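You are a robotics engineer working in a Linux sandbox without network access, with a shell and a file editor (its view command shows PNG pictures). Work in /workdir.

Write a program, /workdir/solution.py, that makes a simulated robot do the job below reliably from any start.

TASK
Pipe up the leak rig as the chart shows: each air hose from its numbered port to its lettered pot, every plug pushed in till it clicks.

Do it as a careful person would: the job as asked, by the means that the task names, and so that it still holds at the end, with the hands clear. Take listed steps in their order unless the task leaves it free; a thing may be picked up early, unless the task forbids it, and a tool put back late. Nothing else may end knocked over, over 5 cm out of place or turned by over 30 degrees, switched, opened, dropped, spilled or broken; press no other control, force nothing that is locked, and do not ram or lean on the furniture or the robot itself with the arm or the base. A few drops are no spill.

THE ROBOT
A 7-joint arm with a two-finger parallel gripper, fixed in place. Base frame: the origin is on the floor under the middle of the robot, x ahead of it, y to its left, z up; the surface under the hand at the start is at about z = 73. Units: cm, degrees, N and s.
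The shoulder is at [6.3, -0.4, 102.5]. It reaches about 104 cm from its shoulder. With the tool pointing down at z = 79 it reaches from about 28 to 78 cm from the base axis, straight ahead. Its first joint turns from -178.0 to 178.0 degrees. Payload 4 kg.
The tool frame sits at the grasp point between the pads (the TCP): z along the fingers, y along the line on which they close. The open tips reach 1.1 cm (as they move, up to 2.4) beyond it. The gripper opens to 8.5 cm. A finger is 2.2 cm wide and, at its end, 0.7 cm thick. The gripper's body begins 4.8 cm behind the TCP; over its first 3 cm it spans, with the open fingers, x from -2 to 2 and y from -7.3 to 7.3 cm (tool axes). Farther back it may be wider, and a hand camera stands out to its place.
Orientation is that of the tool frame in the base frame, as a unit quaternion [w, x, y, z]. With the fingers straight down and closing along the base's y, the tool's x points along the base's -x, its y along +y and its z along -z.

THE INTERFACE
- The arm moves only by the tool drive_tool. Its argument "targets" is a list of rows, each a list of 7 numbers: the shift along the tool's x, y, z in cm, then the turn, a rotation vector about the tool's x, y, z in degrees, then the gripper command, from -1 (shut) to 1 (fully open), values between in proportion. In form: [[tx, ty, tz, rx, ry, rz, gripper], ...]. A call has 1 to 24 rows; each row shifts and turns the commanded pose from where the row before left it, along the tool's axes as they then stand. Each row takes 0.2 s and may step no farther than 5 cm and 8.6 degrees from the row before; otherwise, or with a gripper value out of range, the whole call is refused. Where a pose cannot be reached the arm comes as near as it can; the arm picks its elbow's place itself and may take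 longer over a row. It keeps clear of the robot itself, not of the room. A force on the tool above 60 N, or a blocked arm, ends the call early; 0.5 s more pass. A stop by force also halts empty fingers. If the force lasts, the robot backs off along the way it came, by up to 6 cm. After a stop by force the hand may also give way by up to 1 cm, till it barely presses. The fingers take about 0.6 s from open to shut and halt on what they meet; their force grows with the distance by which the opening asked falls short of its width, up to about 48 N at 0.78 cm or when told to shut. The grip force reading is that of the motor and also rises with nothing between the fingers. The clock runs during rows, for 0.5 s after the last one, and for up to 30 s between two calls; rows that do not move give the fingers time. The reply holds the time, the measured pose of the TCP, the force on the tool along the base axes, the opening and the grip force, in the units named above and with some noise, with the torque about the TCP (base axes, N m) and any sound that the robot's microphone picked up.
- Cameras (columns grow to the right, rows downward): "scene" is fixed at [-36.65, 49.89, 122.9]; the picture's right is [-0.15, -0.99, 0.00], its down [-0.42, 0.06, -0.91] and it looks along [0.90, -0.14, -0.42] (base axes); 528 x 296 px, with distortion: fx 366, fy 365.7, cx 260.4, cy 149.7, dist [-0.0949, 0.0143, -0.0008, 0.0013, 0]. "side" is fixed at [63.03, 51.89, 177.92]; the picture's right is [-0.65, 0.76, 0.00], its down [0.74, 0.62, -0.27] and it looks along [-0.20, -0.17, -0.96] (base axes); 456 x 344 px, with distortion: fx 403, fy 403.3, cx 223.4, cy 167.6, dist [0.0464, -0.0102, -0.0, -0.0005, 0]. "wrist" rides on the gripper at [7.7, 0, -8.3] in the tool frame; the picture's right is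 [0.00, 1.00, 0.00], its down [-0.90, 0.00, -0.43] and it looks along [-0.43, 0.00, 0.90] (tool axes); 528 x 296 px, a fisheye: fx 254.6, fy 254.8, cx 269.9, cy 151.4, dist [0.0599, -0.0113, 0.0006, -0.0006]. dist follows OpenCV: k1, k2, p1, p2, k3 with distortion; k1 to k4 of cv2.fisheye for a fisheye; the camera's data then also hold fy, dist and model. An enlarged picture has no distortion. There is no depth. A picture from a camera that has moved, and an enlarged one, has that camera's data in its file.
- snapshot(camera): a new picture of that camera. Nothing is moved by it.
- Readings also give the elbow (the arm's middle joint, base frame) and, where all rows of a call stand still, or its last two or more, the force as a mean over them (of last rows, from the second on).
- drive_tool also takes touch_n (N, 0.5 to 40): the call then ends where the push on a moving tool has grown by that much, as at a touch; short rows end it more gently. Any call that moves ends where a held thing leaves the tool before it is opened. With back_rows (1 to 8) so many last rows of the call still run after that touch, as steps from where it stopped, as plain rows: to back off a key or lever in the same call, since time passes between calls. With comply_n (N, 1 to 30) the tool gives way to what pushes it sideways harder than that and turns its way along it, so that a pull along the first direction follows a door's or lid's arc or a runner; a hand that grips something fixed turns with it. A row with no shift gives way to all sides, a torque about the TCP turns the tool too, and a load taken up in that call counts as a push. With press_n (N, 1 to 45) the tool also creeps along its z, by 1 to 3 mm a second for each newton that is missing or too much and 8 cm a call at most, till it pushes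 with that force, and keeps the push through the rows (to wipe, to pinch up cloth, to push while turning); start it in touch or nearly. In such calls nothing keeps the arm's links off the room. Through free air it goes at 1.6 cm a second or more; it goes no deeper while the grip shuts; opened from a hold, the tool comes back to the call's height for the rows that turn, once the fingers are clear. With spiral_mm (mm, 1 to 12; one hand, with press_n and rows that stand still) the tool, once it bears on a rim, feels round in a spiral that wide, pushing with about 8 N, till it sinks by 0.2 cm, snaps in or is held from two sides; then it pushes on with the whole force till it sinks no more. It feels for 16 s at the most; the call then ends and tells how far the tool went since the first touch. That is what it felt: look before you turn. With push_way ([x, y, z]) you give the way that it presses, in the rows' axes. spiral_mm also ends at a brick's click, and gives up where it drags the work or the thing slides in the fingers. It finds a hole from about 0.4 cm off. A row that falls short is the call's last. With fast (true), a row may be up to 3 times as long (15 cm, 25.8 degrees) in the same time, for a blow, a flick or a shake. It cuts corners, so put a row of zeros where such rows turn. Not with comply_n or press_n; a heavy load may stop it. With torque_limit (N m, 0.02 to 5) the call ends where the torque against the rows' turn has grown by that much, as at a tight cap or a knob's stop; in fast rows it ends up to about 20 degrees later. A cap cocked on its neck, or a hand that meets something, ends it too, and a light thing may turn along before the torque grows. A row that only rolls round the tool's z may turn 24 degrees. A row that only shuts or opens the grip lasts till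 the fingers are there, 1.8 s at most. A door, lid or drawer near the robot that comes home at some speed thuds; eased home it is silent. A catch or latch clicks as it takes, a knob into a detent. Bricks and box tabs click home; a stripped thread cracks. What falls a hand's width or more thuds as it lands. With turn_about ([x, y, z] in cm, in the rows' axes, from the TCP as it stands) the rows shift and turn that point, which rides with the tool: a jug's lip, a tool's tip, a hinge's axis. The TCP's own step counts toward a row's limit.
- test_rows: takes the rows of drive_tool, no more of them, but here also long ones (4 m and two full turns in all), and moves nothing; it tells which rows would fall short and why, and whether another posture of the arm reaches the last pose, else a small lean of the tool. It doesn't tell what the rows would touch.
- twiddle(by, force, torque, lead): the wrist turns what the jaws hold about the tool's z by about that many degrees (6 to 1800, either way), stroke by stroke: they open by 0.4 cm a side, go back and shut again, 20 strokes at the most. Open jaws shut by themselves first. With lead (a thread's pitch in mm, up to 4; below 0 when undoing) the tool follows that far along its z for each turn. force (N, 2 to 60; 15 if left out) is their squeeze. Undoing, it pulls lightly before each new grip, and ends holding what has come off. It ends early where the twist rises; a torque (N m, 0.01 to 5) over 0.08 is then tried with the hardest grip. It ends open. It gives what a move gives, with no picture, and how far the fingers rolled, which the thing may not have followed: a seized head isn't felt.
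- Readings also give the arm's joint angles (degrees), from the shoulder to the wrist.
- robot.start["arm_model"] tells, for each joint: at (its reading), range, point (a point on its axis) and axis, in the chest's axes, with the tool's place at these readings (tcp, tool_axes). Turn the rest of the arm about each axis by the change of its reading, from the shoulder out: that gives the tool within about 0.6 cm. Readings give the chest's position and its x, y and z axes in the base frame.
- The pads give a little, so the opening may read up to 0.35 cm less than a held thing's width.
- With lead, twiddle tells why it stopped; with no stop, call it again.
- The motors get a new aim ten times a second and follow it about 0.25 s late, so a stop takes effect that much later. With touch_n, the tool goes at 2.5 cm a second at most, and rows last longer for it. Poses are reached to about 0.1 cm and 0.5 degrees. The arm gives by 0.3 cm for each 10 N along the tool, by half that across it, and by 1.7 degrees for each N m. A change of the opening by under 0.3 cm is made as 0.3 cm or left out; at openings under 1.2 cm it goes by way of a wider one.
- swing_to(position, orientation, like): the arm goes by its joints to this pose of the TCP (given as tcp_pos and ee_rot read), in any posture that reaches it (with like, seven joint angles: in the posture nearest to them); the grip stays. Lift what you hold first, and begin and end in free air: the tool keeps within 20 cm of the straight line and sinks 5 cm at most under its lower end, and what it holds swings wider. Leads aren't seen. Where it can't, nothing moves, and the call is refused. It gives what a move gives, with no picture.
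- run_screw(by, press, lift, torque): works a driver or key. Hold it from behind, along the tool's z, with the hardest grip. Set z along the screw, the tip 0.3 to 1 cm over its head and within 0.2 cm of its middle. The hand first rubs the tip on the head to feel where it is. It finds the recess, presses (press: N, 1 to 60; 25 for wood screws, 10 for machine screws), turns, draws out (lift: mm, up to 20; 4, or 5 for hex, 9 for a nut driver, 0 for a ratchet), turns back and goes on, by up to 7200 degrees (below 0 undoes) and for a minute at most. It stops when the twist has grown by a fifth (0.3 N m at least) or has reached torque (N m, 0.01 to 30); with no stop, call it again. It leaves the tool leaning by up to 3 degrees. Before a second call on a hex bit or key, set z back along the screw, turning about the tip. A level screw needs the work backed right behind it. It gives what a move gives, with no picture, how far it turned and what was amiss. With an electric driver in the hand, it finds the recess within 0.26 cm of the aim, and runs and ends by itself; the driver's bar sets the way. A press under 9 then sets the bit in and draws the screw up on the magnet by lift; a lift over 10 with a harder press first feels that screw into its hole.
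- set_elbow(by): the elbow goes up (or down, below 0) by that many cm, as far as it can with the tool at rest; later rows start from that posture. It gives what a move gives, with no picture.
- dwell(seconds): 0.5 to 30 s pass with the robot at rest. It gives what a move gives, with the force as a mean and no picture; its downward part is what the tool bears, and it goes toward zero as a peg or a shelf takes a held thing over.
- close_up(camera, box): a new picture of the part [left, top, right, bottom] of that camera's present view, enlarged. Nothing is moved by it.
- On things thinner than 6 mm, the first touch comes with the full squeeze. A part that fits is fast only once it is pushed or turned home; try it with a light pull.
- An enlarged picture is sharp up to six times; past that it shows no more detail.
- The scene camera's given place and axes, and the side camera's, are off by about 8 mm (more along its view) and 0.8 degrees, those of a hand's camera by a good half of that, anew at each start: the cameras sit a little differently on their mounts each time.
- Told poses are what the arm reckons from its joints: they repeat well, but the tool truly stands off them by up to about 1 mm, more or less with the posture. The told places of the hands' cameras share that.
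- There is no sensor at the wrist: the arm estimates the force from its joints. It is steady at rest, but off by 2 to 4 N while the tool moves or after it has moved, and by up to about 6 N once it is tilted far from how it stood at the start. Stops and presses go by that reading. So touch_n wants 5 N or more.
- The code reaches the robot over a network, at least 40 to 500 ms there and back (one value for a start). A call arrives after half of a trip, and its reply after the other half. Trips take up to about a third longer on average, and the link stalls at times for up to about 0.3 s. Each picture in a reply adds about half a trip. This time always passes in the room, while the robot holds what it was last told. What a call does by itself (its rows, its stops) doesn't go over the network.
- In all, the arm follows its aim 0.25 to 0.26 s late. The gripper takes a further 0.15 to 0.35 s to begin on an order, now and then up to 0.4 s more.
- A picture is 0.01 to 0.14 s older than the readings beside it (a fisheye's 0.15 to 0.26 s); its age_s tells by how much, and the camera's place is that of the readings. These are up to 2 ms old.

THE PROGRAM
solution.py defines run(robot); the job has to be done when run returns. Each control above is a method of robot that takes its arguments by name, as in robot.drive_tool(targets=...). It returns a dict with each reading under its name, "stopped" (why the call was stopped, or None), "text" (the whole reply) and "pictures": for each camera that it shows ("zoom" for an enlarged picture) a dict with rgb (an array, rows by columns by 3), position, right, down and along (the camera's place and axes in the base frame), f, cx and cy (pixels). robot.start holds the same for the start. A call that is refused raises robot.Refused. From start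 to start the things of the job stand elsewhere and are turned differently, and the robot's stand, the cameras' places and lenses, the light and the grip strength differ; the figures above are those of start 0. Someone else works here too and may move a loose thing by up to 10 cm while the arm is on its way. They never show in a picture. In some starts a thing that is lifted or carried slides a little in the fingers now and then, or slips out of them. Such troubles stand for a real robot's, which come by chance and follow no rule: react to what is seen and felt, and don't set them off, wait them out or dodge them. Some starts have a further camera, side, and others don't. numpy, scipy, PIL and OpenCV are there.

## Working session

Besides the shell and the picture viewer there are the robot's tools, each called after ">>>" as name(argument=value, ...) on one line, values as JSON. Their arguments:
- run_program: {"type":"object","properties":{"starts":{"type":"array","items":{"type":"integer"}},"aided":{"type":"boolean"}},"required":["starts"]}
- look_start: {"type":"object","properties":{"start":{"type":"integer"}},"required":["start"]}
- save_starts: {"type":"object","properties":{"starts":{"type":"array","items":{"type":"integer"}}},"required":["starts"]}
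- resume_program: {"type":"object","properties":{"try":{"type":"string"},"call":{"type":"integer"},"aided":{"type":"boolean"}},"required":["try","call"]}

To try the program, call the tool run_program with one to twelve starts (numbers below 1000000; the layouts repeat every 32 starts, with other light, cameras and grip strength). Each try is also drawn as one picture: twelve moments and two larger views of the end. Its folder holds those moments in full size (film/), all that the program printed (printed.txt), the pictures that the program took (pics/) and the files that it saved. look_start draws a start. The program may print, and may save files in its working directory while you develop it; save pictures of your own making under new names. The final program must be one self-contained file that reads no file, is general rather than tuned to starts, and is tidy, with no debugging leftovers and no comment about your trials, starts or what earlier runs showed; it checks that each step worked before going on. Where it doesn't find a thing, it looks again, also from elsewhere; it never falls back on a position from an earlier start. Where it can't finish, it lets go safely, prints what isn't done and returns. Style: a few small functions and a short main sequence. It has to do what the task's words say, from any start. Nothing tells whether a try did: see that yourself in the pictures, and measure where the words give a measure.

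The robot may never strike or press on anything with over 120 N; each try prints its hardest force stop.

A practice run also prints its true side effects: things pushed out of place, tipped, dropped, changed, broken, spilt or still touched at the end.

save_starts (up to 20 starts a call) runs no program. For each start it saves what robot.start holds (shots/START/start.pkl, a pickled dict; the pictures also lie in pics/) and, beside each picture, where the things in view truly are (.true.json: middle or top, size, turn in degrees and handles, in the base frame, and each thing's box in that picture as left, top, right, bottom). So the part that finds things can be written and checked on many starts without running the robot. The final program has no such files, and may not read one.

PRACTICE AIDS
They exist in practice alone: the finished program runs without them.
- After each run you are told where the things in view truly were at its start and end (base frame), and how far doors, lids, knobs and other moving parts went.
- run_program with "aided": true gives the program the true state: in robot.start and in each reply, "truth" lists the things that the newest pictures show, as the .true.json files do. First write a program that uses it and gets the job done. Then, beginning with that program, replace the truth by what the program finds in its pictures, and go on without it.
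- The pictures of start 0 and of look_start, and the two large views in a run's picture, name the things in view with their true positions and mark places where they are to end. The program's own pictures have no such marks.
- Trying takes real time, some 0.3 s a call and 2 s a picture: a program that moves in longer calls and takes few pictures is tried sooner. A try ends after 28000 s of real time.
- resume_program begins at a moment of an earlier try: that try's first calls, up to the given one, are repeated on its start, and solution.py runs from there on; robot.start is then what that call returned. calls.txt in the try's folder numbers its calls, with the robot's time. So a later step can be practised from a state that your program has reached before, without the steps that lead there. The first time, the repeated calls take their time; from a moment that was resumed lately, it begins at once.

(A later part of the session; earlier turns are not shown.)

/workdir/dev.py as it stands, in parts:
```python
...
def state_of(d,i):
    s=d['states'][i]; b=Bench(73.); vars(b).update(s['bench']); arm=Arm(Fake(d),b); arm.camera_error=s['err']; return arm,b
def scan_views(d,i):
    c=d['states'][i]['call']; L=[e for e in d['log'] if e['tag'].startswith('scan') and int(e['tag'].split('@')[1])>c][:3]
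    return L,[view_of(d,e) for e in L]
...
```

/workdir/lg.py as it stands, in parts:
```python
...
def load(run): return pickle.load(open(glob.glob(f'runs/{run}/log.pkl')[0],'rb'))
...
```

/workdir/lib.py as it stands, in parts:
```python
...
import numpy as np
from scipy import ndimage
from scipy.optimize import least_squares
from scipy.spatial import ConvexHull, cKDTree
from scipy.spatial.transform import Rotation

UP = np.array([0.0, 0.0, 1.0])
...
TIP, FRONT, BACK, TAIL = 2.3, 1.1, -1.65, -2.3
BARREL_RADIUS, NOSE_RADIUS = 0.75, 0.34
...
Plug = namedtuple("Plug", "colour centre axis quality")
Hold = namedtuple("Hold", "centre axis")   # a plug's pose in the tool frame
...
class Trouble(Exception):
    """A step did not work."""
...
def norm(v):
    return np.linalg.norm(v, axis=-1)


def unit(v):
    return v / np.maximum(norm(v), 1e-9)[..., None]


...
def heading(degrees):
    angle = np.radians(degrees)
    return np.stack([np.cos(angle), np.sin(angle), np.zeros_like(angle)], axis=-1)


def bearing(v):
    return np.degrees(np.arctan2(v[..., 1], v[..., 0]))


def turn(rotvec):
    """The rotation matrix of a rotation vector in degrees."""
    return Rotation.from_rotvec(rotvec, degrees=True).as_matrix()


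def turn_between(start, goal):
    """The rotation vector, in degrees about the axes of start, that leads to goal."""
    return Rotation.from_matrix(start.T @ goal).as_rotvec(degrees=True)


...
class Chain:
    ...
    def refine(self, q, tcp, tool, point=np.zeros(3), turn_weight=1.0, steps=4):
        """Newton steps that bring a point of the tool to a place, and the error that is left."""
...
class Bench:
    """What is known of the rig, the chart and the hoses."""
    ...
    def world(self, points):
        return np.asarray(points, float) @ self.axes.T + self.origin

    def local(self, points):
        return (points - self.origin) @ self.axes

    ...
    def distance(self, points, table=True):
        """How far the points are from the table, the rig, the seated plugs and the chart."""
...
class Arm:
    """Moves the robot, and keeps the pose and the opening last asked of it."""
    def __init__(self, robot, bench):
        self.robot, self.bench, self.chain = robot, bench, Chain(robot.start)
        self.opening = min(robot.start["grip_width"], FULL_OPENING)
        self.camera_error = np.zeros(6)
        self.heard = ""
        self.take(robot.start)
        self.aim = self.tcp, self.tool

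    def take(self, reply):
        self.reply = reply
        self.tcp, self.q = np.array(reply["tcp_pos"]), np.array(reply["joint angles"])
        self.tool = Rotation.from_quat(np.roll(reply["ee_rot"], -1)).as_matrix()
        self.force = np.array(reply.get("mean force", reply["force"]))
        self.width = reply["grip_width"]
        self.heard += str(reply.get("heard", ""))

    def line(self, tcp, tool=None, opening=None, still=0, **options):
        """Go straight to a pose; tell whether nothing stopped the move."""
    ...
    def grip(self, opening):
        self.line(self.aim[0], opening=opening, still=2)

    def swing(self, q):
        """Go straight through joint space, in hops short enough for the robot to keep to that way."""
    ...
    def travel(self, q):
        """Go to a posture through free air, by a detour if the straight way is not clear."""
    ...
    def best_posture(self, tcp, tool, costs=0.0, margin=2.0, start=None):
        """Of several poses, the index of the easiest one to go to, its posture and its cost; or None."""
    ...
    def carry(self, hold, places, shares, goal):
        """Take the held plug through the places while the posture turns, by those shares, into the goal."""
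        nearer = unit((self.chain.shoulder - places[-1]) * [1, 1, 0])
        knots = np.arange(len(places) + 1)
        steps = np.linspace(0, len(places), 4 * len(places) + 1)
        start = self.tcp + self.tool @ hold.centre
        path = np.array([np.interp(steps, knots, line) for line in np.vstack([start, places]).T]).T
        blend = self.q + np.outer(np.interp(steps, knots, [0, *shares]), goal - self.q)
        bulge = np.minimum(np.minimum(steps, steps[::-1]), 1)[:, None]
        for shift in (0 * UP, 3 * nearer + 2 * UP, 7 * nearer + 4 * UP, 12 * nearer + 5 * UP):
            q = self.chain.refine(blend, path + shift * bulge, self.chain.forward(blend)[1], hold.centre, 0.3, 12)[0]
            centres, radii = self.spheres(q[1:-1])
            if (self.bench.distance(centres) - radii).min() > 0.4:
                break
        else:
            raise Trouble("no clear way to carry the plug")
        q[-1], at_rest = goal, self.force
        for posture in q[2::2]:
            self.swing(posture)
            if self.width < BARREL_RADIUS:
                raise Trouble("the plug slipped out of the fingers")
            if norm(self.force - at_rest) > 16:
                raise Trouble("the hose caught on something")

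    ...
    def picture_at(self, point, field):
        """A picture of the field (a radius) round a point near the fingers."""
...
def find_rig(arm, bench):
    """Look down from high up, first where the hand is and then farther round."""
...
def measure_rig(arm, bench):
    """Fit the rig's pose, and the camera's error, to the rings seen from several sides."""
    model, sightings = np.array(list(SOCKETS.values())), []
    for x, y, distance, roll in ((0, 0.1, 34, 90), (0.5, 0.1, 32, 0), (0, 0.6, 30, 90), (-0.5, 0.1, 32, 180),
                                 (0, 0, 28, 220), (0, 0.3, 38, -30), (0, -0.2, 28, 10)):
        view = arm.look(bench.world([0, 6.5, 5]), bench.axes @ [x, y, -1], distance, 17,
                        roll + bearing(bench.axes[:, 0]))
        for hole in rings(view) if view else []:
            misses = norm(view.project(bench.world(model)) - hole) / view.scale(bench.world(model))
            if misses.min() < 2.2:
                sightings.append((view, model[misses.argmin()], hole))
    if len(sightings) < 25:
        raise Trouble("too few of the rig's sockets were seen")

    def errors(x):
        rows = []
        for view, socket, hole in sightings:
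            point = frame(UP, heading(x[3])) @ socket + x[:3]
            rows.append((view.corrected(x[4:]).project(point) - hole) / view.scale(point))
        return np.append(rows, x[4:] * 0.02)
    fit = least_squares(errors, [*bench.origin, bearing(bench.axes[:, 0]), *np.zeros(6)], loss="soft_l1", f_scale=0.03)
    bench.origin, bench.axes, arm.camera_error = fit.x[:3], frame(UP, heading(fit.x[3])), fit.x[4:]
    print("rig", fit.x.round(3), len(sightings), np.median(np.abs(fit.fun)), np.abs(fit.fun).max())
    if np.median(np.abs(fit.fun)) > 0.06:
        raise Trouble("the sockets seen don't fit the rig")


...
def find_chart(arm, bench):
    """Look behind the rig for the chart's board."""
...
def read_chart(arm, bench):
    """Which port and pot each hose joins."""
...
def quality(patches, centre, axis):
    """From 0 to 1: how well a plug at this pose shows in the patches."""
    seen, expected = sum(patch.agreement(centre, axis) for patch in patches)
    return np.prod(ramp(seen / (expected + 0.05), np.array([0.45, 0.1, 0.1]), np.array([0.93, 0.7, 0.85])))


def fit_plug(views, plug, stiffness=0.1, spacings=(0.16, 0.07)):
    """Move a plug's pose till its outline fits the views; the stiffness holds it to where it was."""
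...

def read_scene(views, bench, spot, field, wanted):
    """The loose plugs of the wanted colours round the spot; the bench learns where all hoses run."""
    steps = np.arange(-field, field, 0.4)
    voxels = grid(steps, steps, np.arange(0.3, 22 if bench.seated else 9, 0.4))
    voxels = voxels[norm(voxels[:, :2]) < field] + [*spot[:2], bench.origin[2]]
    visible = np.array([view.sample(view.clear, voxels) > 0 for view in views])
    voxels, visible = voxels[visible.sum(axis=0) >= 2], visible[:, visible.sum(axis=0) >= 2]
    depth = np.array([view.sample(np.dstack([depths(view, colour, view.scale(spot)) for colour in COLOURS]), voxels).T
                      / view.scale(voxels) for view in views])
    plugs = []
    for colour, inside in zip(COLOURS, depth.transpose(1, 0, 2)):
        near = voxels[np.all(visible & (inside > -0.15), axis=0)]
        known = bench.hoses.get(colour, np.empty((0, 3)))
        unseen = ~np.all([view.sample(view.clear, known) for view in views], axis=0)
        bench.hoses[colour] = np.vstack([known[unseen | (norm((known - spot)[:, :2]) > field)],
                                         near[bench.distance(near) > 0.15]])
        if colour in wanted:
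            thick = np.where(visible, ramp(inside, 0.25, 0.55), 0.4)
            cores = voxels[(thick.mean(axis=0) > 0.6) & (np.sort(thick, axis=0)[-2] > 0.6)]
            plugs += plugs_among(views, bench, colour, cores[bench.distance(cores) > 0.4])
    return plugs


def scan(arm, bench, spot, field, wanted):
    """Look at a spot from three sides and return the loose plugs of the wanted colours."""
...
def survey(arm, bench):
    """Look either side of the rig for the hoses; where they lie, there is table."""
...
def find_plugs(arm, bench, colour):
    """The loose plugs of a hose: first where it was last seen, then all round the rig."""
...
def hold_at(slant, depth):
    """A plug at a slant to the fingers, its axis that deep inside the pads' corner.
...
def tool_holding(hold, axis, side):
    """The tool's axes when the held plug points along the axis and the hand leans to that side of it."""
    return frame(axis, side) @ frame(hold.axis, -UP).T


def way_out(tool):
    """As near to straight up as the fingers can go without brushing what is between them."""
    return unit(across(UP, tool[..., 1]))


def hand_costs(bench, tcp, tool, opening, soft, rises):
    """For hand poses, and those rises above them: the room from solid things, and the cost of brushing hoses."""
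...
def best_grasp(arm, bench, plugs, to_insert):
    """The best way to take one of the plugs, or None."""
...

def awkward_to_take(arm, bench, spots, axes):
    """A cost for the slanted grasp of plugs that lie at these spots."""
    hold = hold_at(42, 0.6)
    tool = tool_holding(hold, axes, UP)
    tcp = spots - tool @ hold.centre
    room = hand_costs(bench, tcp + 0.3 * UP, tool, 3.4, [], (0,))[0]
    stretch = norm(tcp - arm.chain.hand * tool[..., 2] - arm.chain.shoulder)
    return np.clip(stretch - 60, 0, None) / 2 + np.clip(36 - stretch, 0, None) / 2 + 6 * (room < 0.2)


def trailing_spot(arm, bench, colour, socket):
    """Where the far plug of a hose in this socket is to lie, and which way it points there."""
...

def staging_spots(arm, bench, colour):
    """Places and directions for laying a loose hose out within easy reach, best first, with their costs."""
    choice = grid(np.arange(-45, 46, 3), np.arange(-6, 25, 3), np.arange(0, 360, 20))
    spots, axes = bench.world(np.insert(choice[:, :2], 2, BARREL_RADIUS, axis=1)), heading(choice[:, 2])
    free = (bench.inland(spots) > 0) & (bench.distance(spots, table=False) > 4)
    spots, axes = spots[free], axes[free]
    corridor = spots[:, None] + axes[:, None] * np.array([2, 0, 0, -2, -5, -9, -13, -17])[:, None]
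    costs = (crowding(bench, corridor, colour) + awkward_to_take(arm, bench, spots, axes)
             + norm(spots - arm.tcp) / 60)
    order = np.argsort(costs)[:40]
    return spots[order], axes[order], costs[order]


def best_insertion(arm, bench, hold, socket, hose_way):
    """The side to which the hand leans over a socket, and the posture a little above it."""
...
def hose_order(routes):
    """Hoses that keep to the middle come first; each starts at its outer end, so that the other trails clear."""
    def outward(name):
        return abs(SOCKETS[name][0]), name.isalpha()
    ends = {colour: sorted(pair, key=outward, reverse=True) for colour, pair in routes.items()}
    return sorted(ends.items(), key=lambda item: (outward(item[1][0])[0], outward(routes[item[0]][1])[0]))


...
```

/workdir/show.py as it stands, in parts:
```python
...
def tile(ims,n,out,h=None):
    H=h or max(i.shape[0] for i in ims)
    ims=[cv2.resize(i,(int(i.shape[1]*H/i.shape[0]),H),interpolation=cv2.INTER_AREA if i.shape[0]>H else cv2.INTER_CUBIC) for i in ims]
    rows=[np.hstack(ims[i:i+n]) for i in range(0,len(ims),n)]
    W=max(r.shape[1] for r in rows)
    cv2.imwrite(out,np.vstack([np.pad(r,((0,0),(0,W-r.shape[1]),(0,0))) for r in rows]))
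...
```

View /workdir/v/t.png

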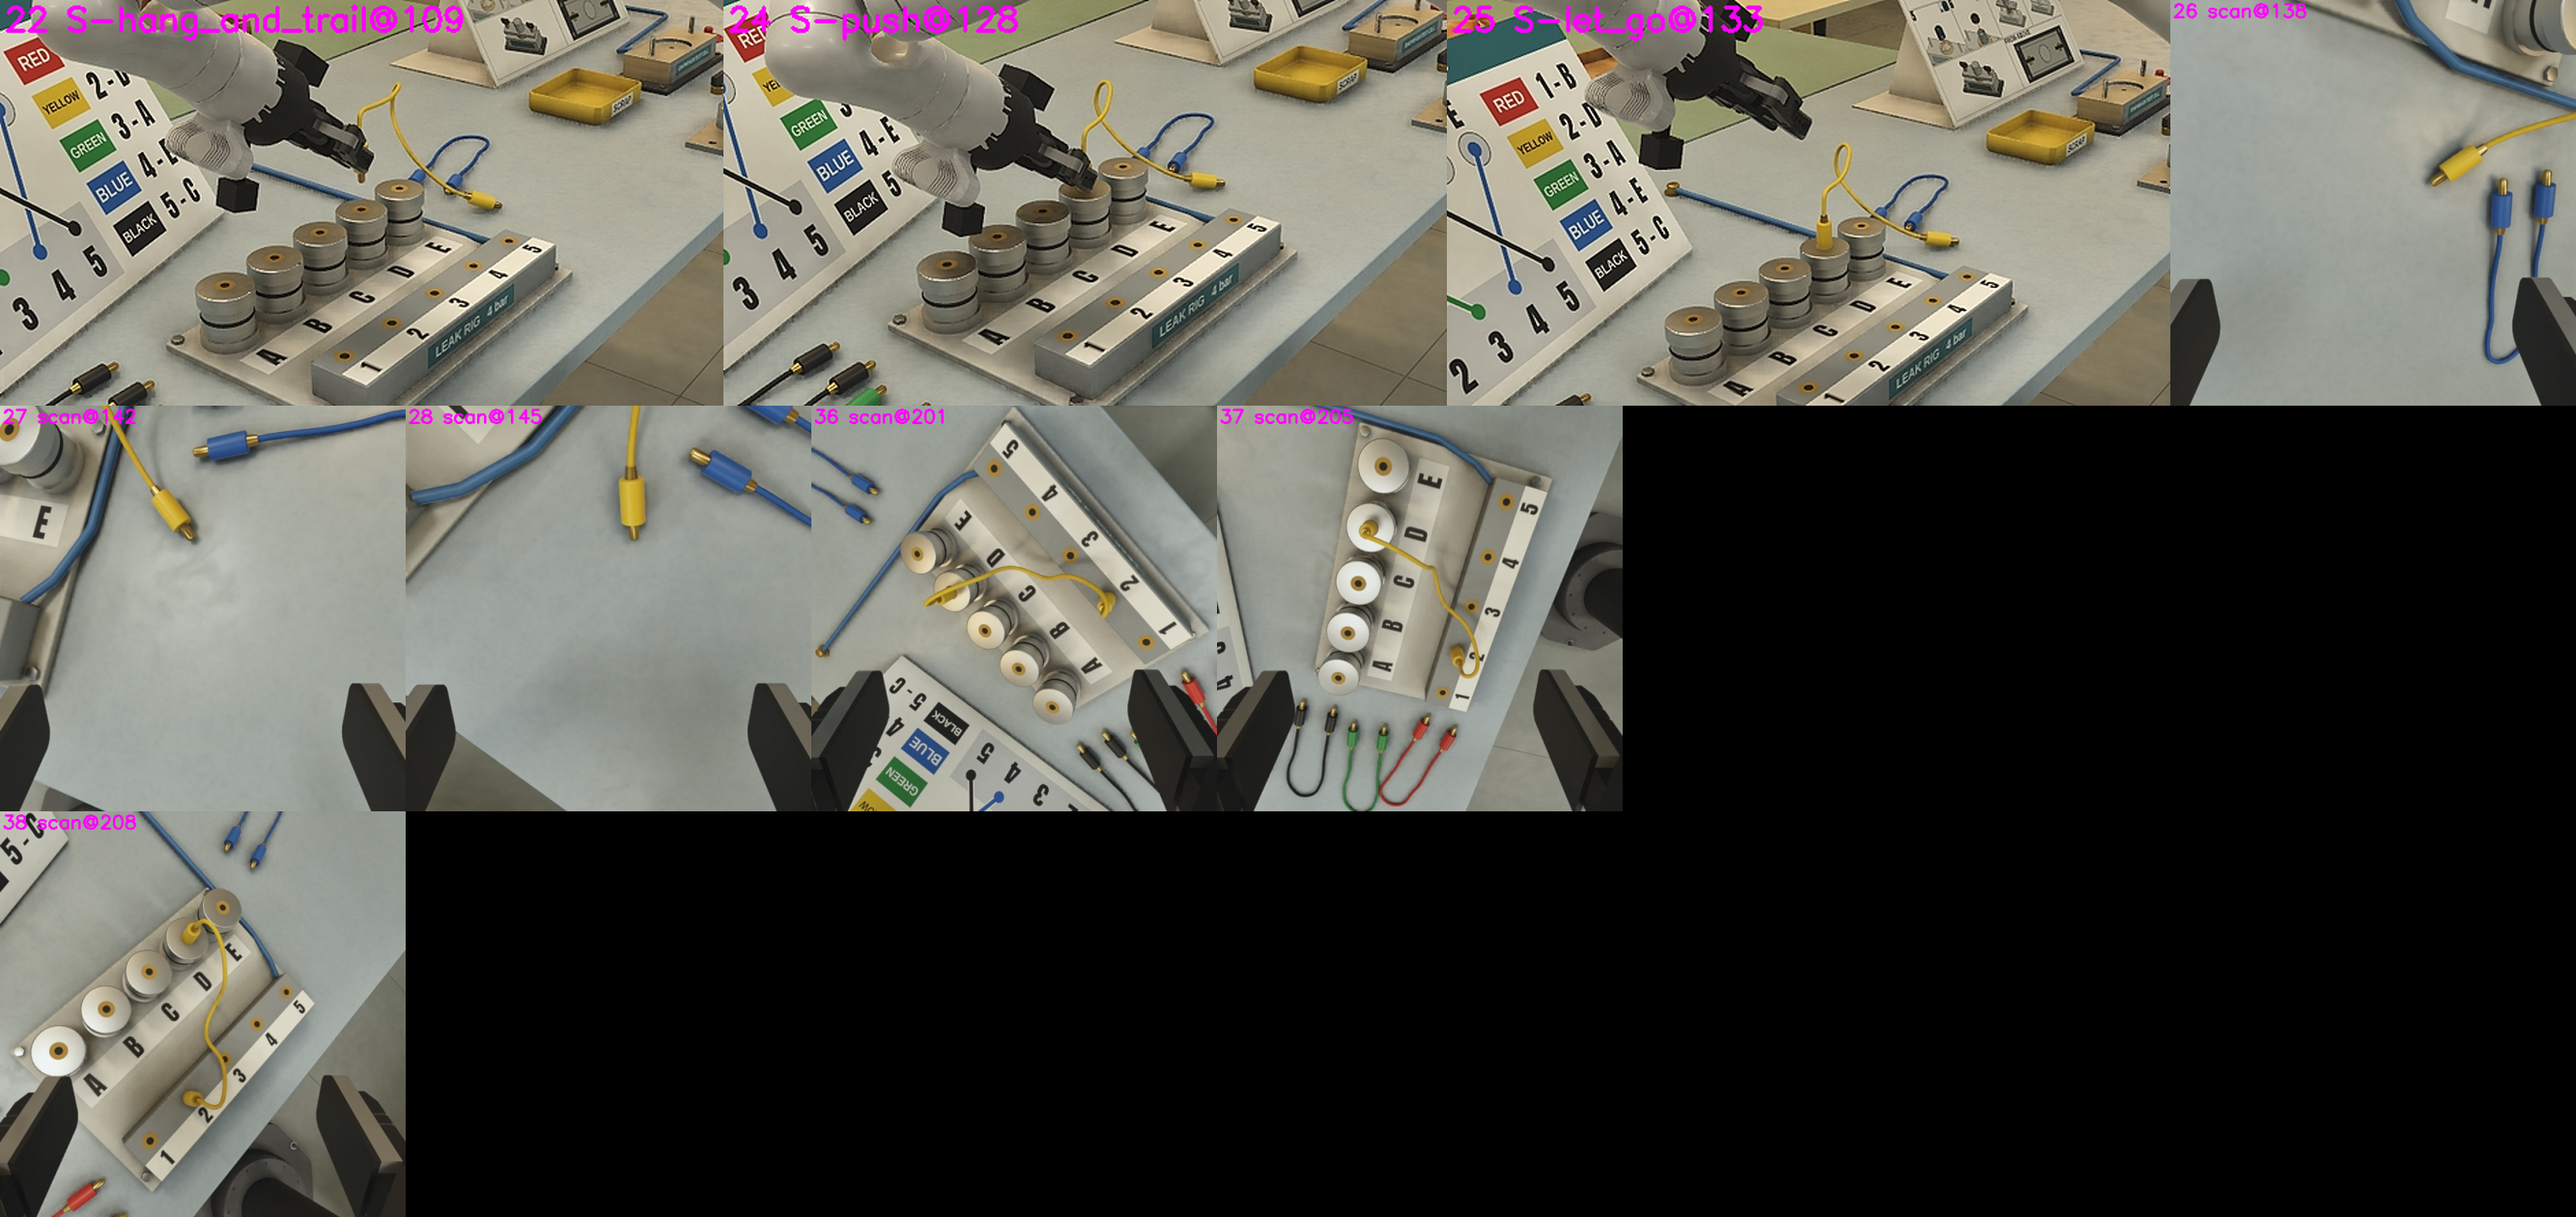

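```bash
cd /workdir && python3 - <<'E'
import re
def sub(path, old, new, count=1):
    s=open(path).read(); assert old in s,(path,old); open(path,'w').write(s.replace(old,new,count))
sub('src/a_base.py',"from scipy import ndimage\nfrom scipy.optimize import least_squares\n","from scipy.optimize import least_squares\nfrom scipy.sparse.csgraph import connected_components\n")
sub('src/c_see.py','''def read_scene(views''','''def hose_points(bench, colour, points):
    """Those points that lie on the table or, for a hose that is plugged in, hang together as a piece of it."""
    keep = points[:, 2] < bench.origin[2] + 2
    if colour in bench.seated.values() and len(points):
        tree = cKDTree(points)
        labels = connected_components(tree.sparse_distance_matrix(tree, 0.75))[1]
        keep |= np.bincount(labels)[labels] > 80
    return points[keep & (bench.distance(points) > 0.15)]


def read_scene(views''')
sub('src/c_see.py','''                                         near[bench.distance(near) > 0.15]])''','''                                         hose_points(bench, colour, near)])''')
sub('src/c_see.py','''    print("rig", fit''','''    note("rig", fit''')
sub('src/d_plan.py','''def awkward_to_take(arm, bench, spots, axes):
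    """A cost for the slanted grasp of plugs that lie at these spots."""
    hold = hold_at(42, 0.6)
''','''def awkward_to_take(arm, bench, spots, axes, hold=hold_at(42, 0.6)):
    """A cost for holding plugs that lie at these spots."""
''')
sub('src/d_plan.py','def staging_spots(arm, bench, colour):','def staging_spots(arm, bench, colour, hold):')
sub('src/d_plan.py','''             + norm(spots - arm.tcp) / 60)
    order = np.argsort(costs)[:40]''','''             + norm(spots - arm.tcp) / 60)
    order = np.argsort(costs + np.clip(awkward_to_take(arm, bench, spots, axes, hold) - 3, 0, None))[:60]''')
sub('src/b_arm.py','''        self.heard = ""
        self.take(robot.start)''','''        self.heard, self.trail = "", []
        self.take(robot.start)''')
sub('src/b_arm.py','''        for posture in q[2::2]:
            self.swing(posture)
''','''        for posture in q[2::2]:
            self.trail.append(self.q)
            self.swing(posture)
''')
E
cat > src/e_act.py <<'E'


# ---------------------------------------------------------------- handling

def pick(arm, bench, grasp):
    """Take the plug, after a last look from just above it, and lift it a little."""
    plug, hold, tool = grasp.plug, grasp.hold, grasp.tool
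    out, tcp = way_out(tool), plug.centre - tool @ hold.centre
    above = [arm.chain.refine(grasp.q[None], tcp + out * rise, tool, steps=10)[0][0] for rise in (11, 4)]
    arm.grip(3.6)
    arm.travel(above[0])
    arm.swing(above[1])
    seen = fit_plug([arm.picture_at(plug.centre, 4.5)], plug, stiffness=1.2)
    note("  last look", (seen.centre - plug.centre) @ tool, norm(seen.axis - plug.axis).round(3), seen.quality.round(2))
    if seen.quality < 0.25 or norm(seen.centre - plug.centre) > 0.8:
        raise Trouble("the plug is no longer where it was seen")
    tool = tool_holding(hold, seen.axis, -tool[:, 2])
    tcp = seen.centre - tool @ hold.centre
    tcp[2] = max(tcp[2], plug.centre[2] - (grasp.tool @ hold.centre)[2] - 0.03)
    arm.line(tcp + 2.5 * out, tool, grasp.opening, still=2)
    arm.line(tcp, touch_n=9)
    short = (arm.tcp - tcp) @ out
    note("  short", short.round(2), arm.reply["stopped"], arm.force)
    if short > 0.4:
        raise Trouble("the fingers met something before they were round the plug")
    arm.grip(0)
    if abs(arm.width - 2 * BARREL_RADIUS) > 0.25:
        raise Trouble(f"the fingers closed to {arm.width} cm, which is not the plug alone")
    held = Hold((seen.centre - arm.tcp) @ arm.tool * [1, 0, 1], unit(seen.axis @ arm.tool * [1, 0, 1]))
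    bench.hoses.pop(plug.colour, None)
    arm.line(tcp + 4 * out)
    arm.trail = [arm.q]
    return held


def look_at_hold(arm, colour, hold):
    """The plug's pose in the fingers as the camera shows it now."""
    view = arm.picture_at(arm.tcp + arm.tool @ hold.centre, 3.4)
    if arm.width < BARREL_RADIUS:
        raise Trouble("the plug slipped out of the fingers")
    expected = Plug(colour, arm.tcp + arm.tool @ hold.centre, arm.tool @ hold.axis, 0)
    seen = fit_plug([view], expected, stiffness=1.0, spacings=(0.3, 0.12, 0.05))
    found = Hold((seen.centre - arm.tcp) @ arm.tool, seen.axis @ arm.tool)
    note("  hold", found.centre - hold.centre, found.axis - hold.axis, seen.quality.round(2), true_offset(seen))
    return Hold(found.centre * [1, 0, 1], unit(found.axis * [1, 0, 1]))


def hang_and_trail(arm, bench, hold, landing, target, goal):
    """Lift a loose hose clear, land its far plug, and draw it out from there to the target."""
    start = arm.tcp + arm.tool @ hold.centre
    crossing = bench.seated and bench.local(start)[0] * bench.local(landing)[0] < 0
    level = bench.origin[2] + (41 if crossing else 29)
    inward = 5 * unit((bench.origin - start) * [1, 1, 0])
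    places = [start + 9 * UP, [*(start + inward)[:2], level], [*(start + landing)[:2] / 2, level],
              [*landing[:2], level], landing + 22 * UP, (landing + target) / 2 + 13 * UP, target]
    arm.carry(hold, np.array(places), (0, 0.25, 0.65, 1, 1, 1, 1), goal)


def arch_over(arm, hold, anchor, target, goal):
    """Take the plug of a hose that is fast at the anchor over to the target, within the hose's reach."""
    start = arm.tcp + arm.tool @ hold.centre
    places = [anchor + (end - anchor) * [share, share, 0] + rise * UP
              for end, share, rise in ((start, 0.8, 7), (start, 0.45, 16), (target, 0.45, 18), (target, 0.9, 11))]
    arm.carry(hold, np.array([*places, target]), (0.1, 0.45, 0.85, 1, 1), goal)


def let_go(arm, opening=3.0):
    """Take the load off, open the fingers, and draw the hand back and up."""
    arm.trail = []
    arm.line(arm.tcp, arm.tool)
    arm.grip(max(opening, arm.opening))
    arm.line(arm.tcp - 3 * arm.tool[:, 2] + 1.5 * UP, touch_n=12)
    arm.line(arm.tcp + 8 * UP - 2 * arm.tool[:, 2], touch_n=12)


def put_back(arm):
    """After a step that failed: take a plug that is still held back the way it came, and let go."""
    if arm.trail and arm.width > BARREL_RADIUS:
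        arm.line(arm.tcp + 2 * UP, arm.tool)
        for posture in reversed(arm.trail):
            arm.swing(posture)
        arm.line(arm.tcp - 3.8 * way_out(arm.tool), touch_n=8)
    let_go(arm)


def lay_down(arm, bench, colour, hold, anchor):
    """Lay the held plug on the table where it can be taken at a slant."""
    if anchor:
        spot, axis = trailing_spot(arm, bench, colour, anchor)
        axes = heading(bearing(axis) + np.arange(-60, 61, 15))
        spots, costs = np.tile(spot, (len(axes), 1)), 4 * (1 - axes @ axis)
    else:
        spots, axes, costs = staging_spots(arm, bench, colour, hold)
    tool = tool_holding(hold, axes, UP)
    tcp = spots - tool @ hold.centre
    room = hand_costs(bench, tcp + 1.5 * UP, tool, 2.6, [], (0,))[0]
    best = arm.best_posture(tcp + 4 * UP, tool, np.where(room > 0, 3 * costs, np.inf), margin=None)
    if best is None:
        raise Trouble("there is no place to lay the plug down")
    i, goal, _ = best
    note("  lay at", bench.local(spots[i]), axes[i] @ bench.axes, costs[i], goal)
    if anchor:
        arch_over(arm, hold, bench.socket(anchor), spots[i] + 4 * UP, goal)
    else:
        hang_and_trail(arm, bench, hold, spots[i] - 17 * axes[i], spots[i] + 4 * UP, goal)
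    arm.line(tcp[i], tool[i], touch_n=8)
    bench.last_seen[colour] = spots[i]
    let_go(arm, 2.6)


def push(arm, bench, hold, socket, tool):
    """Push straight down, giving way sideways; tell whether it clicked, and how deep the nose is."""
    arm.line(arm.aim[0], still=2)
    at_rest, arm.heard = arm.force, ""
    for _ in range(30):
        force = arm.force - at_rest
        depth = (bench.socket(socket) - arm.tcp - arm.tool @ (hold.centre + TIP * hold.axis))[2]
        note("   ", depth.round(2), force.round(1), arm.heard, arm.width)
        if "snap" in arm.heard or force[2] > 53 or depth > 1.7 or (force[2] > 12 and depth < 0.2):
            break
        step = 0.04 * force * [1, 1, 0] - UP * (0.2 if force[2] < 12 else 0.3)
        if not arm.line(arm.aim[0] + step, arm.aim[1] @ turn(turn_between(arm.tool, tool)), still=2):
            break
    return "snap" in arm.heard, depth


def push_on_shoulder(arm, bench, hold, socket, tool):
    """Push a plug that stands in its socket home from behind, with the fingertips either side of its tail."""
    behind = Hold(np.array([0.9, 0, 2.2]) - BACK * hold.axis, hold.axis)
    home = bench.socket(socket) + FRONT * UP - tool @ behind.centre
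    arm.line(arm.tcp, arm.tool)
    arm.grip(2.6)
    arm.line(home + 1.1 * UP, tool, touch_n=12)
    arm.grip(1.0)
    if push(arm, bench, behind, socket, tool)[0]:
        return True
    arm.line(arm.tcp, arm.tool)
    arm.grip(2.6)
    arm.line(bench.socket(socket) + (FRONT + 0.4) * UP - tool @ hold.centre, tool, touch_n=12)
    arm.grip(0)
    return False


def seat(arm, bench, colour, hold, socket, lean):
    """Feel the plug's nose into the socket and push it in till it clicks."""
    hold = look_at_hold(arm, colour, hold)
    tool = tool_holding(hold, -UP, lean)
    touching = bench.socket(socket) - tool @ (hold.centre + TIP * hold.axis)
    for x, y in ((0, 0), (0.3, 0), (-0.3, 0), (0, 0.25), (0, -0.25), (0.6, 0), (-0.6, 0)):
        arm.line(touching + x * lean + y * tool[:, 1] + 0.6 * UP, tool)
        arm.line(arm.aim[0] - 0.45 * UP)
        clicked, depth = push(arm, bench, hold, socket, tool)
        if clicked or depth >= 0.2:
            break
        arm.line(arm.tcp + 0.6 * UP, tool)
    if not (clicked or depth >= 0.2 and push_on_shoulder(arm, bench, hold, socket, tool)):
        raise Trouble(f"the plug did not click into socket {socket}")
    bench.seated[socket] = colour
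    let_go(arm)


def plug_in(arm, bench, colour, socket, anchor):
    """One go at putting a loose plug of this hose into the socket; it may only bring the plug within reach."""
    plugs = find_plugs(arm, bench, colour)
    grasp = best_grasp(arm, bench, plugs, to_insert=True)
    note(colour, socket, [(bench.local(p.centre), p.axis @ bench.axes, p.quality.round(2)) for p in plugs], show(grasp))
    if grasp is None or grasp.cost > 14:
        grasp = best_grasp(arm, bench, plugs, to_insert=False)
        note("  fetch", show(grasp))
        if grasp is None:
            raise Trouble(f"the {colour} plug can't be reached")
        lay_down(arm, bench, colour, pick(arm, bench, grasp), anchor)
        return
    hold = look_at_hold(arm, colour, pick(arm, bench, grasp))
    far_end = bench.socket(anchor) if anchor else trailing_spot(arm, bench, colour, socket)[0]
    lean, goal = best_insertion(arm, bench, hold, socket, unit((far_end - bench.socket(socket)) * [1, 1, 0]))
    note("  lean", lean @ bench.axes, "far end", bench.local(far_end), goal)
    target = bench.socket(socket) + UP * (FRONT + 4)
    if anchor:
        arch_over(arm, hold, far_end, target, goal)
    else:
        hang_and_trail(arm, bench, hold, far_end, target, goal)
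        bench.last_seen[colour] = far_end
    seat(arm, bench, colour, hold, socket, lean)


def connect(arm, bench, colour, sockets):
    for socket, anchor in zip(sockets, (None, sockets[0])):
        for _ in range(6):
            if socket in bench.seated:
                break
            try:
                plug_in(arm, bench, colour, socket, anchor)
            except Trouble as trouble:
                print(f"{colour} hose, socket {socket}: {trouble}")
                put_back(arm)
        if socket not in bench.seated:
            raise Trouble("gave up")
    scan(arm, bench, bench.world([0, 6.5, 9]), 19, [])


def look_round(arm, bench):
    find_rig(arm, bench)
    find_chart(arm, bench)
    measure_rig(arm, bench)
    routes = read_chart(arm, bench)
    survey(arm, bench)
    return routes


def run(robot):
    bench = Bench(table=73.0)
    arm = Arm(robot, bench)
    try:
        for colour, sockets in hose_order(look_round(arm, bench)):
            connect(arm, bench, colour, sockets)
    except Trouble as trouble:
        print(trouble)
E
cat > src/z_dbg.py <<'E'


# ---- development only
import pickle, time, sys, os, copy, traceback, base64, zlib
np.set_printoptions(precision=2, suppress=True, linewidth=200, legacy='1.25')
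LOG, G, T0, STATES, RESUME, SHOTS = [], {}, time.time(), [], None, True
_print = print
def note(*a):
    with open('dbg.txt', 'a') as f: _print(*a, file=f)
def print(*a):
    note('TROUBLE', *a); _print(*a, '@', G['arm'].robot.n)
def show(g): return g and (round(float(np.degrees(np.arctan2(*g.hold.axis[::2])))), g.opening, round(float(g.tool[2, 1]), 2), round(float(g.cost), 1), g.q.round())
def true_offset(p):
    T = [np.array(t['middle']) for t in G.get('truth') or [] if t.get('name') == 'hose plug' and 'middle' in t]
    return T and (min(T, key=lambda t: norm(t - p.centre)) - p.centre) @ G['arm'].tool
class Spy:
    def __init__(s, robot): s.r, s.start, s.Refused, s.n = robot, robot.start, robot.Refused, 0
    def __getattr__(s, k):
        def call(**kw):
            try: r = getattr(s.r, k)(**kw)
            except s.Refused as e: note('   !! refused', k, str(e)[:150]); raise
            s.n += 1
            if r.get('stopped'): note('   !!', k, r['stopped'], '@', s.n)
            if 'out of reach' in r.get('text', ''): note('   !! out of reach', r['joint angles'])
            if r.get('heard'): note('   heard', r['heard'], '@', s.n)
            if k == 'close_up' and kw['camera'] == 'wrist':
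                a = G['arm']; f = sys._getframe(1); G['truth'] = r.get('truth')
                while f.f_code.co_name in ('picture', 'picture_at', 'look'): f = f.f_back
                LOG.append(dict(tag=f"{f.f_code.co_name}@{s.n}", pic=r['pictures']['zoom'], tcp=a.tcp, tool=a.tool, width=a.width, truth=r.get('truth'), q=a.q, seated=dict(a.bench.seated)))
            return r
        return call
def shot(tag, half=30):
    a = G['arm']; p = a.robot.start.get('pictures', {}).get('scene')
    if p is None or not SHOTS: return
    X = a.tcp * .5 + a.bench.world([0, 6, 6]) * .5; c = (X - p['position']) @ np.array([p['right'], p['down'], p['along']]).T
    u = c[:2] / c[2] * p['f'] + [p['cx'], p['cy']]; h = half * p['f'] / c[2]; H, W = p['rgb'].shape[:2]
    try: r = a.robot.close_up(camera='scene', box=[float(x) for x in (max(0, u[0] - h), max(0, u[1] - h * .6), min(W - 1, u[0] + h), min(H - 1, u[1] + h * .6))])
    except a.robot.Refused: return
    LOG.append(dict(tag=f"S-{tag}@{a.robot.n}", pic=r['pictures']['zoom'], truth=r.get('truth')))
def save():
    a = G['arm']; b = a.bench
    pickle.dump(dict(log=LOG, origin=b.origin, axes=b.axes, chart=b.chart, err=a.camera_error, states=STATES, routes=G.get('routes'), start=a.robot.start), open('log.pkl', 'wb'))
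def wrap(name, after=True):
    f = globals()[name]
    def g(*a, **k):
        if name == 'plug_in':
            A = G['arm']; note(f'== state {len(STATES)} call {A.robot.n} t={A.reply["time"]:.0f} real={time.time() - T0:.0f}')
            STATES.append(dict(call=A.robot.n, bench=copy.deepcopy(vars(A.bench)), err=A.camera_error, args=a[2:], opening=A.opening))
        try: return f(*a, **k)
        finally:
            if after: shot(name)
    globals()[name] = g
for _n in ('hang_and_trail', 'arch_over', 'let_go'): wrap(_n)
wrap('plug_in', False)
_init, _look_round, _run = Arm.__init__, look_round, run
def _i(s, *a): _init(s, *a); G['arm'] = s
Arm.__init__ = _i
def look_round(arm, bench):
    if RESUME:
        vars(bench).update(RESUME['bench']); arm.camera_error = RESUME['err']; G['routes'] = RESUME['routes']
    else: G['routes'] = _look_round(arm, bench)
    return G['routes']
def run(robot):
    spy = Spy(robot)
    if RESUME:
        pics = {k: dict(v, rgb=np.zeros(v['rgb'], np.uint8)) for k, v in RESUME['start']['pictures'].items()}
        spy.start = {**RESUME['start'], **robot.start, 'pictures': pics}; spy.n = RESUME['call']
    try: _run(spy)
    except Exception: traceback.print_exc(file=sys.stdout)
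    finally:
        save(); _print('seated', ''.join(G['arm'].bench.seated), 'goes', len(STATES), 'real', round(time.time() - T0))
E
cat > mkres.py <<'E'
# python3 mkres.py RUN STATE  -> src/t_res.py ; prints the call to resume from
import sys,pickle,base64,zlib,numpy as np
from lg import load
d=load(sys.argv[1]); s=dict(d['states'][int(sys.argv[2])]); st={k:v for k,v in d['start'].items() if k!='truth'}
st['pictures']={k:dict(v,rgb=v['rgb'].shape) for k,v in st['pictures'].items()}
s.update(start=st,routes=d['routes'])
open('src/t_res.py','w').write('RESUME = pickle.loads(zlib.decompress(base64.b64decode(%r)))\n'%base64.b64encode(zlib.compress(pickle.dumps(s))))
print('call',s['call'],s['args'])
E
cat > build.sh <<'E'
cd /workdir; cat src/a_base.py src/b_arm.py src/c_see.py src/d_plan.py src/e_act.py > full.py
grep -v '^ *note(' full.py > lib.py; cat full.py src/z_dbg.py $@ > solution.py; python3 -c "import solution, lib"
E
sh build.sh; python3 - <<'E'
from dev import *
d=load('017_start0'); print(d['log'][21]['truth'][:3])
arm,b=state_of(d,2)
for c in b.hoses: b.hoses[c]=hose_points(b,c,b.hoses[c])
L,V=scan_views(d,2); arm.q=L[-1]['q']; arm.tcp=L[-1]['tcp']
P=read_scene(V,b,b.last_seen['black'],13,['black'])
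g=best_grasp(arm,b,P,False); print(g.hold,g.opening,g.cost,g.q)
for h in (g.hold,hold_at(135,.3)):
    sp,ax,co=staging_spots(arm,b,'black',h); tool=tool_holding(h,ax,UP); r=arm.best_posture(sp-tool@h.centre+4*UP,tool,3*co,margin=None); print(r and (b.local(sp[r[0]]),ax[r[0]]@b.axes,co[r[0]],r[1]))
E
```

```text
[{'name': 'air hose', 'centre': [21.2, 58.3, 73.3], 'corners': [[27.0, 53.4, 73.7], [19.9, 63.9, 73.2], [16.7, 62.1, 73.2], [23.4, 51.0, 73.7]], 'top_z': 73.7}, {'name': 'hose plug', 'centre': [24.6, 49.2, 73.7], 'size': [1.5, 1.5, 4.6], 'yaw': 48.0, 'tilt': 90, 'foot_top_z': [73.0, 74.5]}, {'name': 'hose plug', 'centre': [28.2, 51.6, 73.7], 'size': [1.5, 1.5, 4.6], 'yaw': 57.0, 'tilt': 90, 'foot_top_z': [73.0, 74.5]}]
Hold(centre=array([-0.27, -0.  ,  1.75]), axis=array([-1., -0.,  0.])) 2.6 1.5288994948763177 [64.63 69.72 -0.   40.04  0.48 70.4  70.45]
(array([33.  , 12.  ,  0.75]), array([0.71, 0.71, 0.  ]), np.float64(1.1472779331771397), array([ 15.03,  73.99, -15.53,  23.96,  15.03,  82.87, 158.66]))
(array([27.  ,  0.  ,  0.75]), array([ 0.97, -0.26,  0.  ]), np.float64(3.8166857295425753), array([ -1.77,  69.69,   0.03,  49.64, -36.99,  88.75, -47.85]))
```

```bash
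cd /workdir && sed -i "s/np.array(t\['middle'\])/np.array(t['centre'])/; s/ and 'middle' in t\]/]/" src/z_dbg.py && sh build.sh
```

```text
(no output)
```

>>> run_program(starts=[0,5], aided=true)

```text
start 0: the program ran to its end; ended at 1928 s after 1092 calls; force stops 0; side effects: none; picture: runs/018_start0/film.png
truly, at the start (base frame, cm): air hose middle [21.2, 58.3, 73.3]; hose plug middle [24.6, 49.2, 73.7], turned 48.0 degrees; hose plug middle [28.2, 51.6, 73.7], turned 57.0 degrees; air hose middle [65.4, 17.0, 73.3]; hose plug middle [56.2, 20.2, 73.7], turned -134.0 degrees; hose plug middle [58.5, 23.9, 73.7], turned 91.0 degrees; air hose middle [23.5, 65.1, 73.3]; hose plug middle [29.4, 57.5, 73.7], turned 83.0 degrees; hose plug middle [32.2, 60.9, 73.7], turned -158.0 degrees; air hose middle [81.0, 27.7, 73.3]; hose plug middle [71.6, 30.0, 73.7], turned -169.0 degrees; hose plug middle [73.6, 33.9, 73.7], turned 75.0 degrees; air hose middle [30.7, 70.4, 73.3]; hose plug middle [35.8, 62.2, 73.7], turned 83.0 degrees; hose plug middle [38.9, 65.3, 73.7], turned 162.0 degrees
truly, at the end (base frame, cm): air hose middle [39.9, 50.3, 81.5]; hose plug middle [33.9, 45.3, 78.1], turned -55.0 degrees; hose plug middle [47.3, 50.2, 80.1], turned -180.0 degrees; air hose middle [47.6, 41.8, 80.2]; hose plug middle [55.9, 41.8, 80.1], turned -51.0 degrees; hose plug middle [38.2, 41.0, 78.1], turned -159.0 degrees; air hose middle [41.9, 46.1, 81.5]; hose plug middle [43.1, 54.4, 80.1], turned -54.0 degrees; hose plug middle [42.4, 36.7, 78.1], turned -47.0 degrees; air hose middle [51.5, 36.5, 80.7]; hose plug middle [60.1, 37.5, 80.1], turned -47.0 degrees; hose plug middle [46.7, 32.5, 78.2], turned 68.0 degrees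; air hose middle [49.7, 37.7, 80.9]; hose plug middle [50.9, 28.3, 78.1], turned -103.0 degrees; hose plug middle [51.6, 46.0, 80.1], turned -156.0 degrees; hose chart middle [55.4, 74.0, 86.3], turned -29.0 degrees
yellow hose, socket 2: socket 2 can't be reached with this hold @ 157
yellow hose, socket 2: the fingers closed to 0.0 cm, which is not the plug alone @ 185
yellow hose, socket 2: the fingers closed to 0.08 cm, which is not the plug alone @ 213
green hose, socket A: the arm can't swing there: it found no way there; nothing moved @ 696
blue hose, socket 4: the arm can't swing there: it found no way there; nothing moved @ 1006
seated D25C1BA3E4 goes 17 real 2039

start 5: the program ran to its end; ended at 569 s after 321 calls; force stops 1, the hardest at 60 N; side effects: none; picture: runs/018_start5/film.png
truly, at the start (base frame, cm): air hose middle [15.6, 64.5, 73.3]; hose plug middle [17.1, 54.9, 73.7], turned 36.0 degrees; hose plug middle [21.2, 56.5, 73.7], turned 49.0 degrees; air hose middle [61.4, 17.7, 73.3]; hose plug middle [52.7, 22.1, 73.7], turned -142.0 degrees; hose plug middle [55.5, 25.5, 73.7], turned 83.0 degrees; air hose middle [23.4, 66.8, 73.3]; hose plug middle [27.1, 57.8, 73.7], turned 71.0 degrees; hose plug middle [30.7, 60.3, 73.7], turned 123.0 degrees; air hose middle [67.6, 24.5, 73.3]; hose plug middle [60.2, 30.9, 73.7], turned 164.0 degrees; hose plug middle [63.8, 33.5, 73.7], turned 48.0 degrees; air hose middle [28.2, 75.6, 73.3]; hose plug middle [33.2, 67.3, 73.7], turned 80.0 degrees; hose plug middle [36.3, 70.4, 73.7], turned 132.0 degrees
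truly, at the end (base frame, cm): air hose middle [15.6, 64.5, 73.3]; hose plug middle [17.1, 54.9, 73.7], turned 36.0 degrees; hose plug middle [21.2, 56.5, 73.7], turned 49.0 degrees; air hose middle [59.3, 43.9, 81.9]; hose plug middle [52.3, 45.3, 80.1], turned -51.0 degrees; hose plug middle [58.1, 35.4, 74.5], turned -13.0 degrees; air hose middle [23.4, 66.8, 73.3]; hose plug middle [27.1, 57.8, 73.7], turned 71.0 degrees; hose plug middle [30.7, 60.3, 73.7], turned 123.0 degrees; air hose middle [67.6, 24.6, 73.3]; hose plug middle [60.1, 30.9, 73.7], turned 44.0 degrees; hose plug middle [63.8, 33.5, 73.8], turned 75.0 degrees; air hose middle [28.2, 75.6, 73.3]; hose plug middle [33.2, 67.3, 73.7], turned 80.0 degrees; hose plug middle [36.3, 70.4, 73.7], turned 132.0 degrees; cell cover middle [79.9, -4.9, 74.9], turned -45.0 degrees
yellow hose, socket 2: the plug is no longer where it was seen @ 176
yellow hose, socket 2: the fingers met something before they were round the plug @ 200
yellow hose, socket 2: a swing was stopped: the held thing left the tool; the commanded pose is now the measured one @ 258
yellow hose, socket 2: a swing was stopped: the force on the tool passed its limit at 60 N (the readings are from after the stop); the commanded pose is now the measured one @ 278
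gave up @ 321
seated D goes 7 real 486
```

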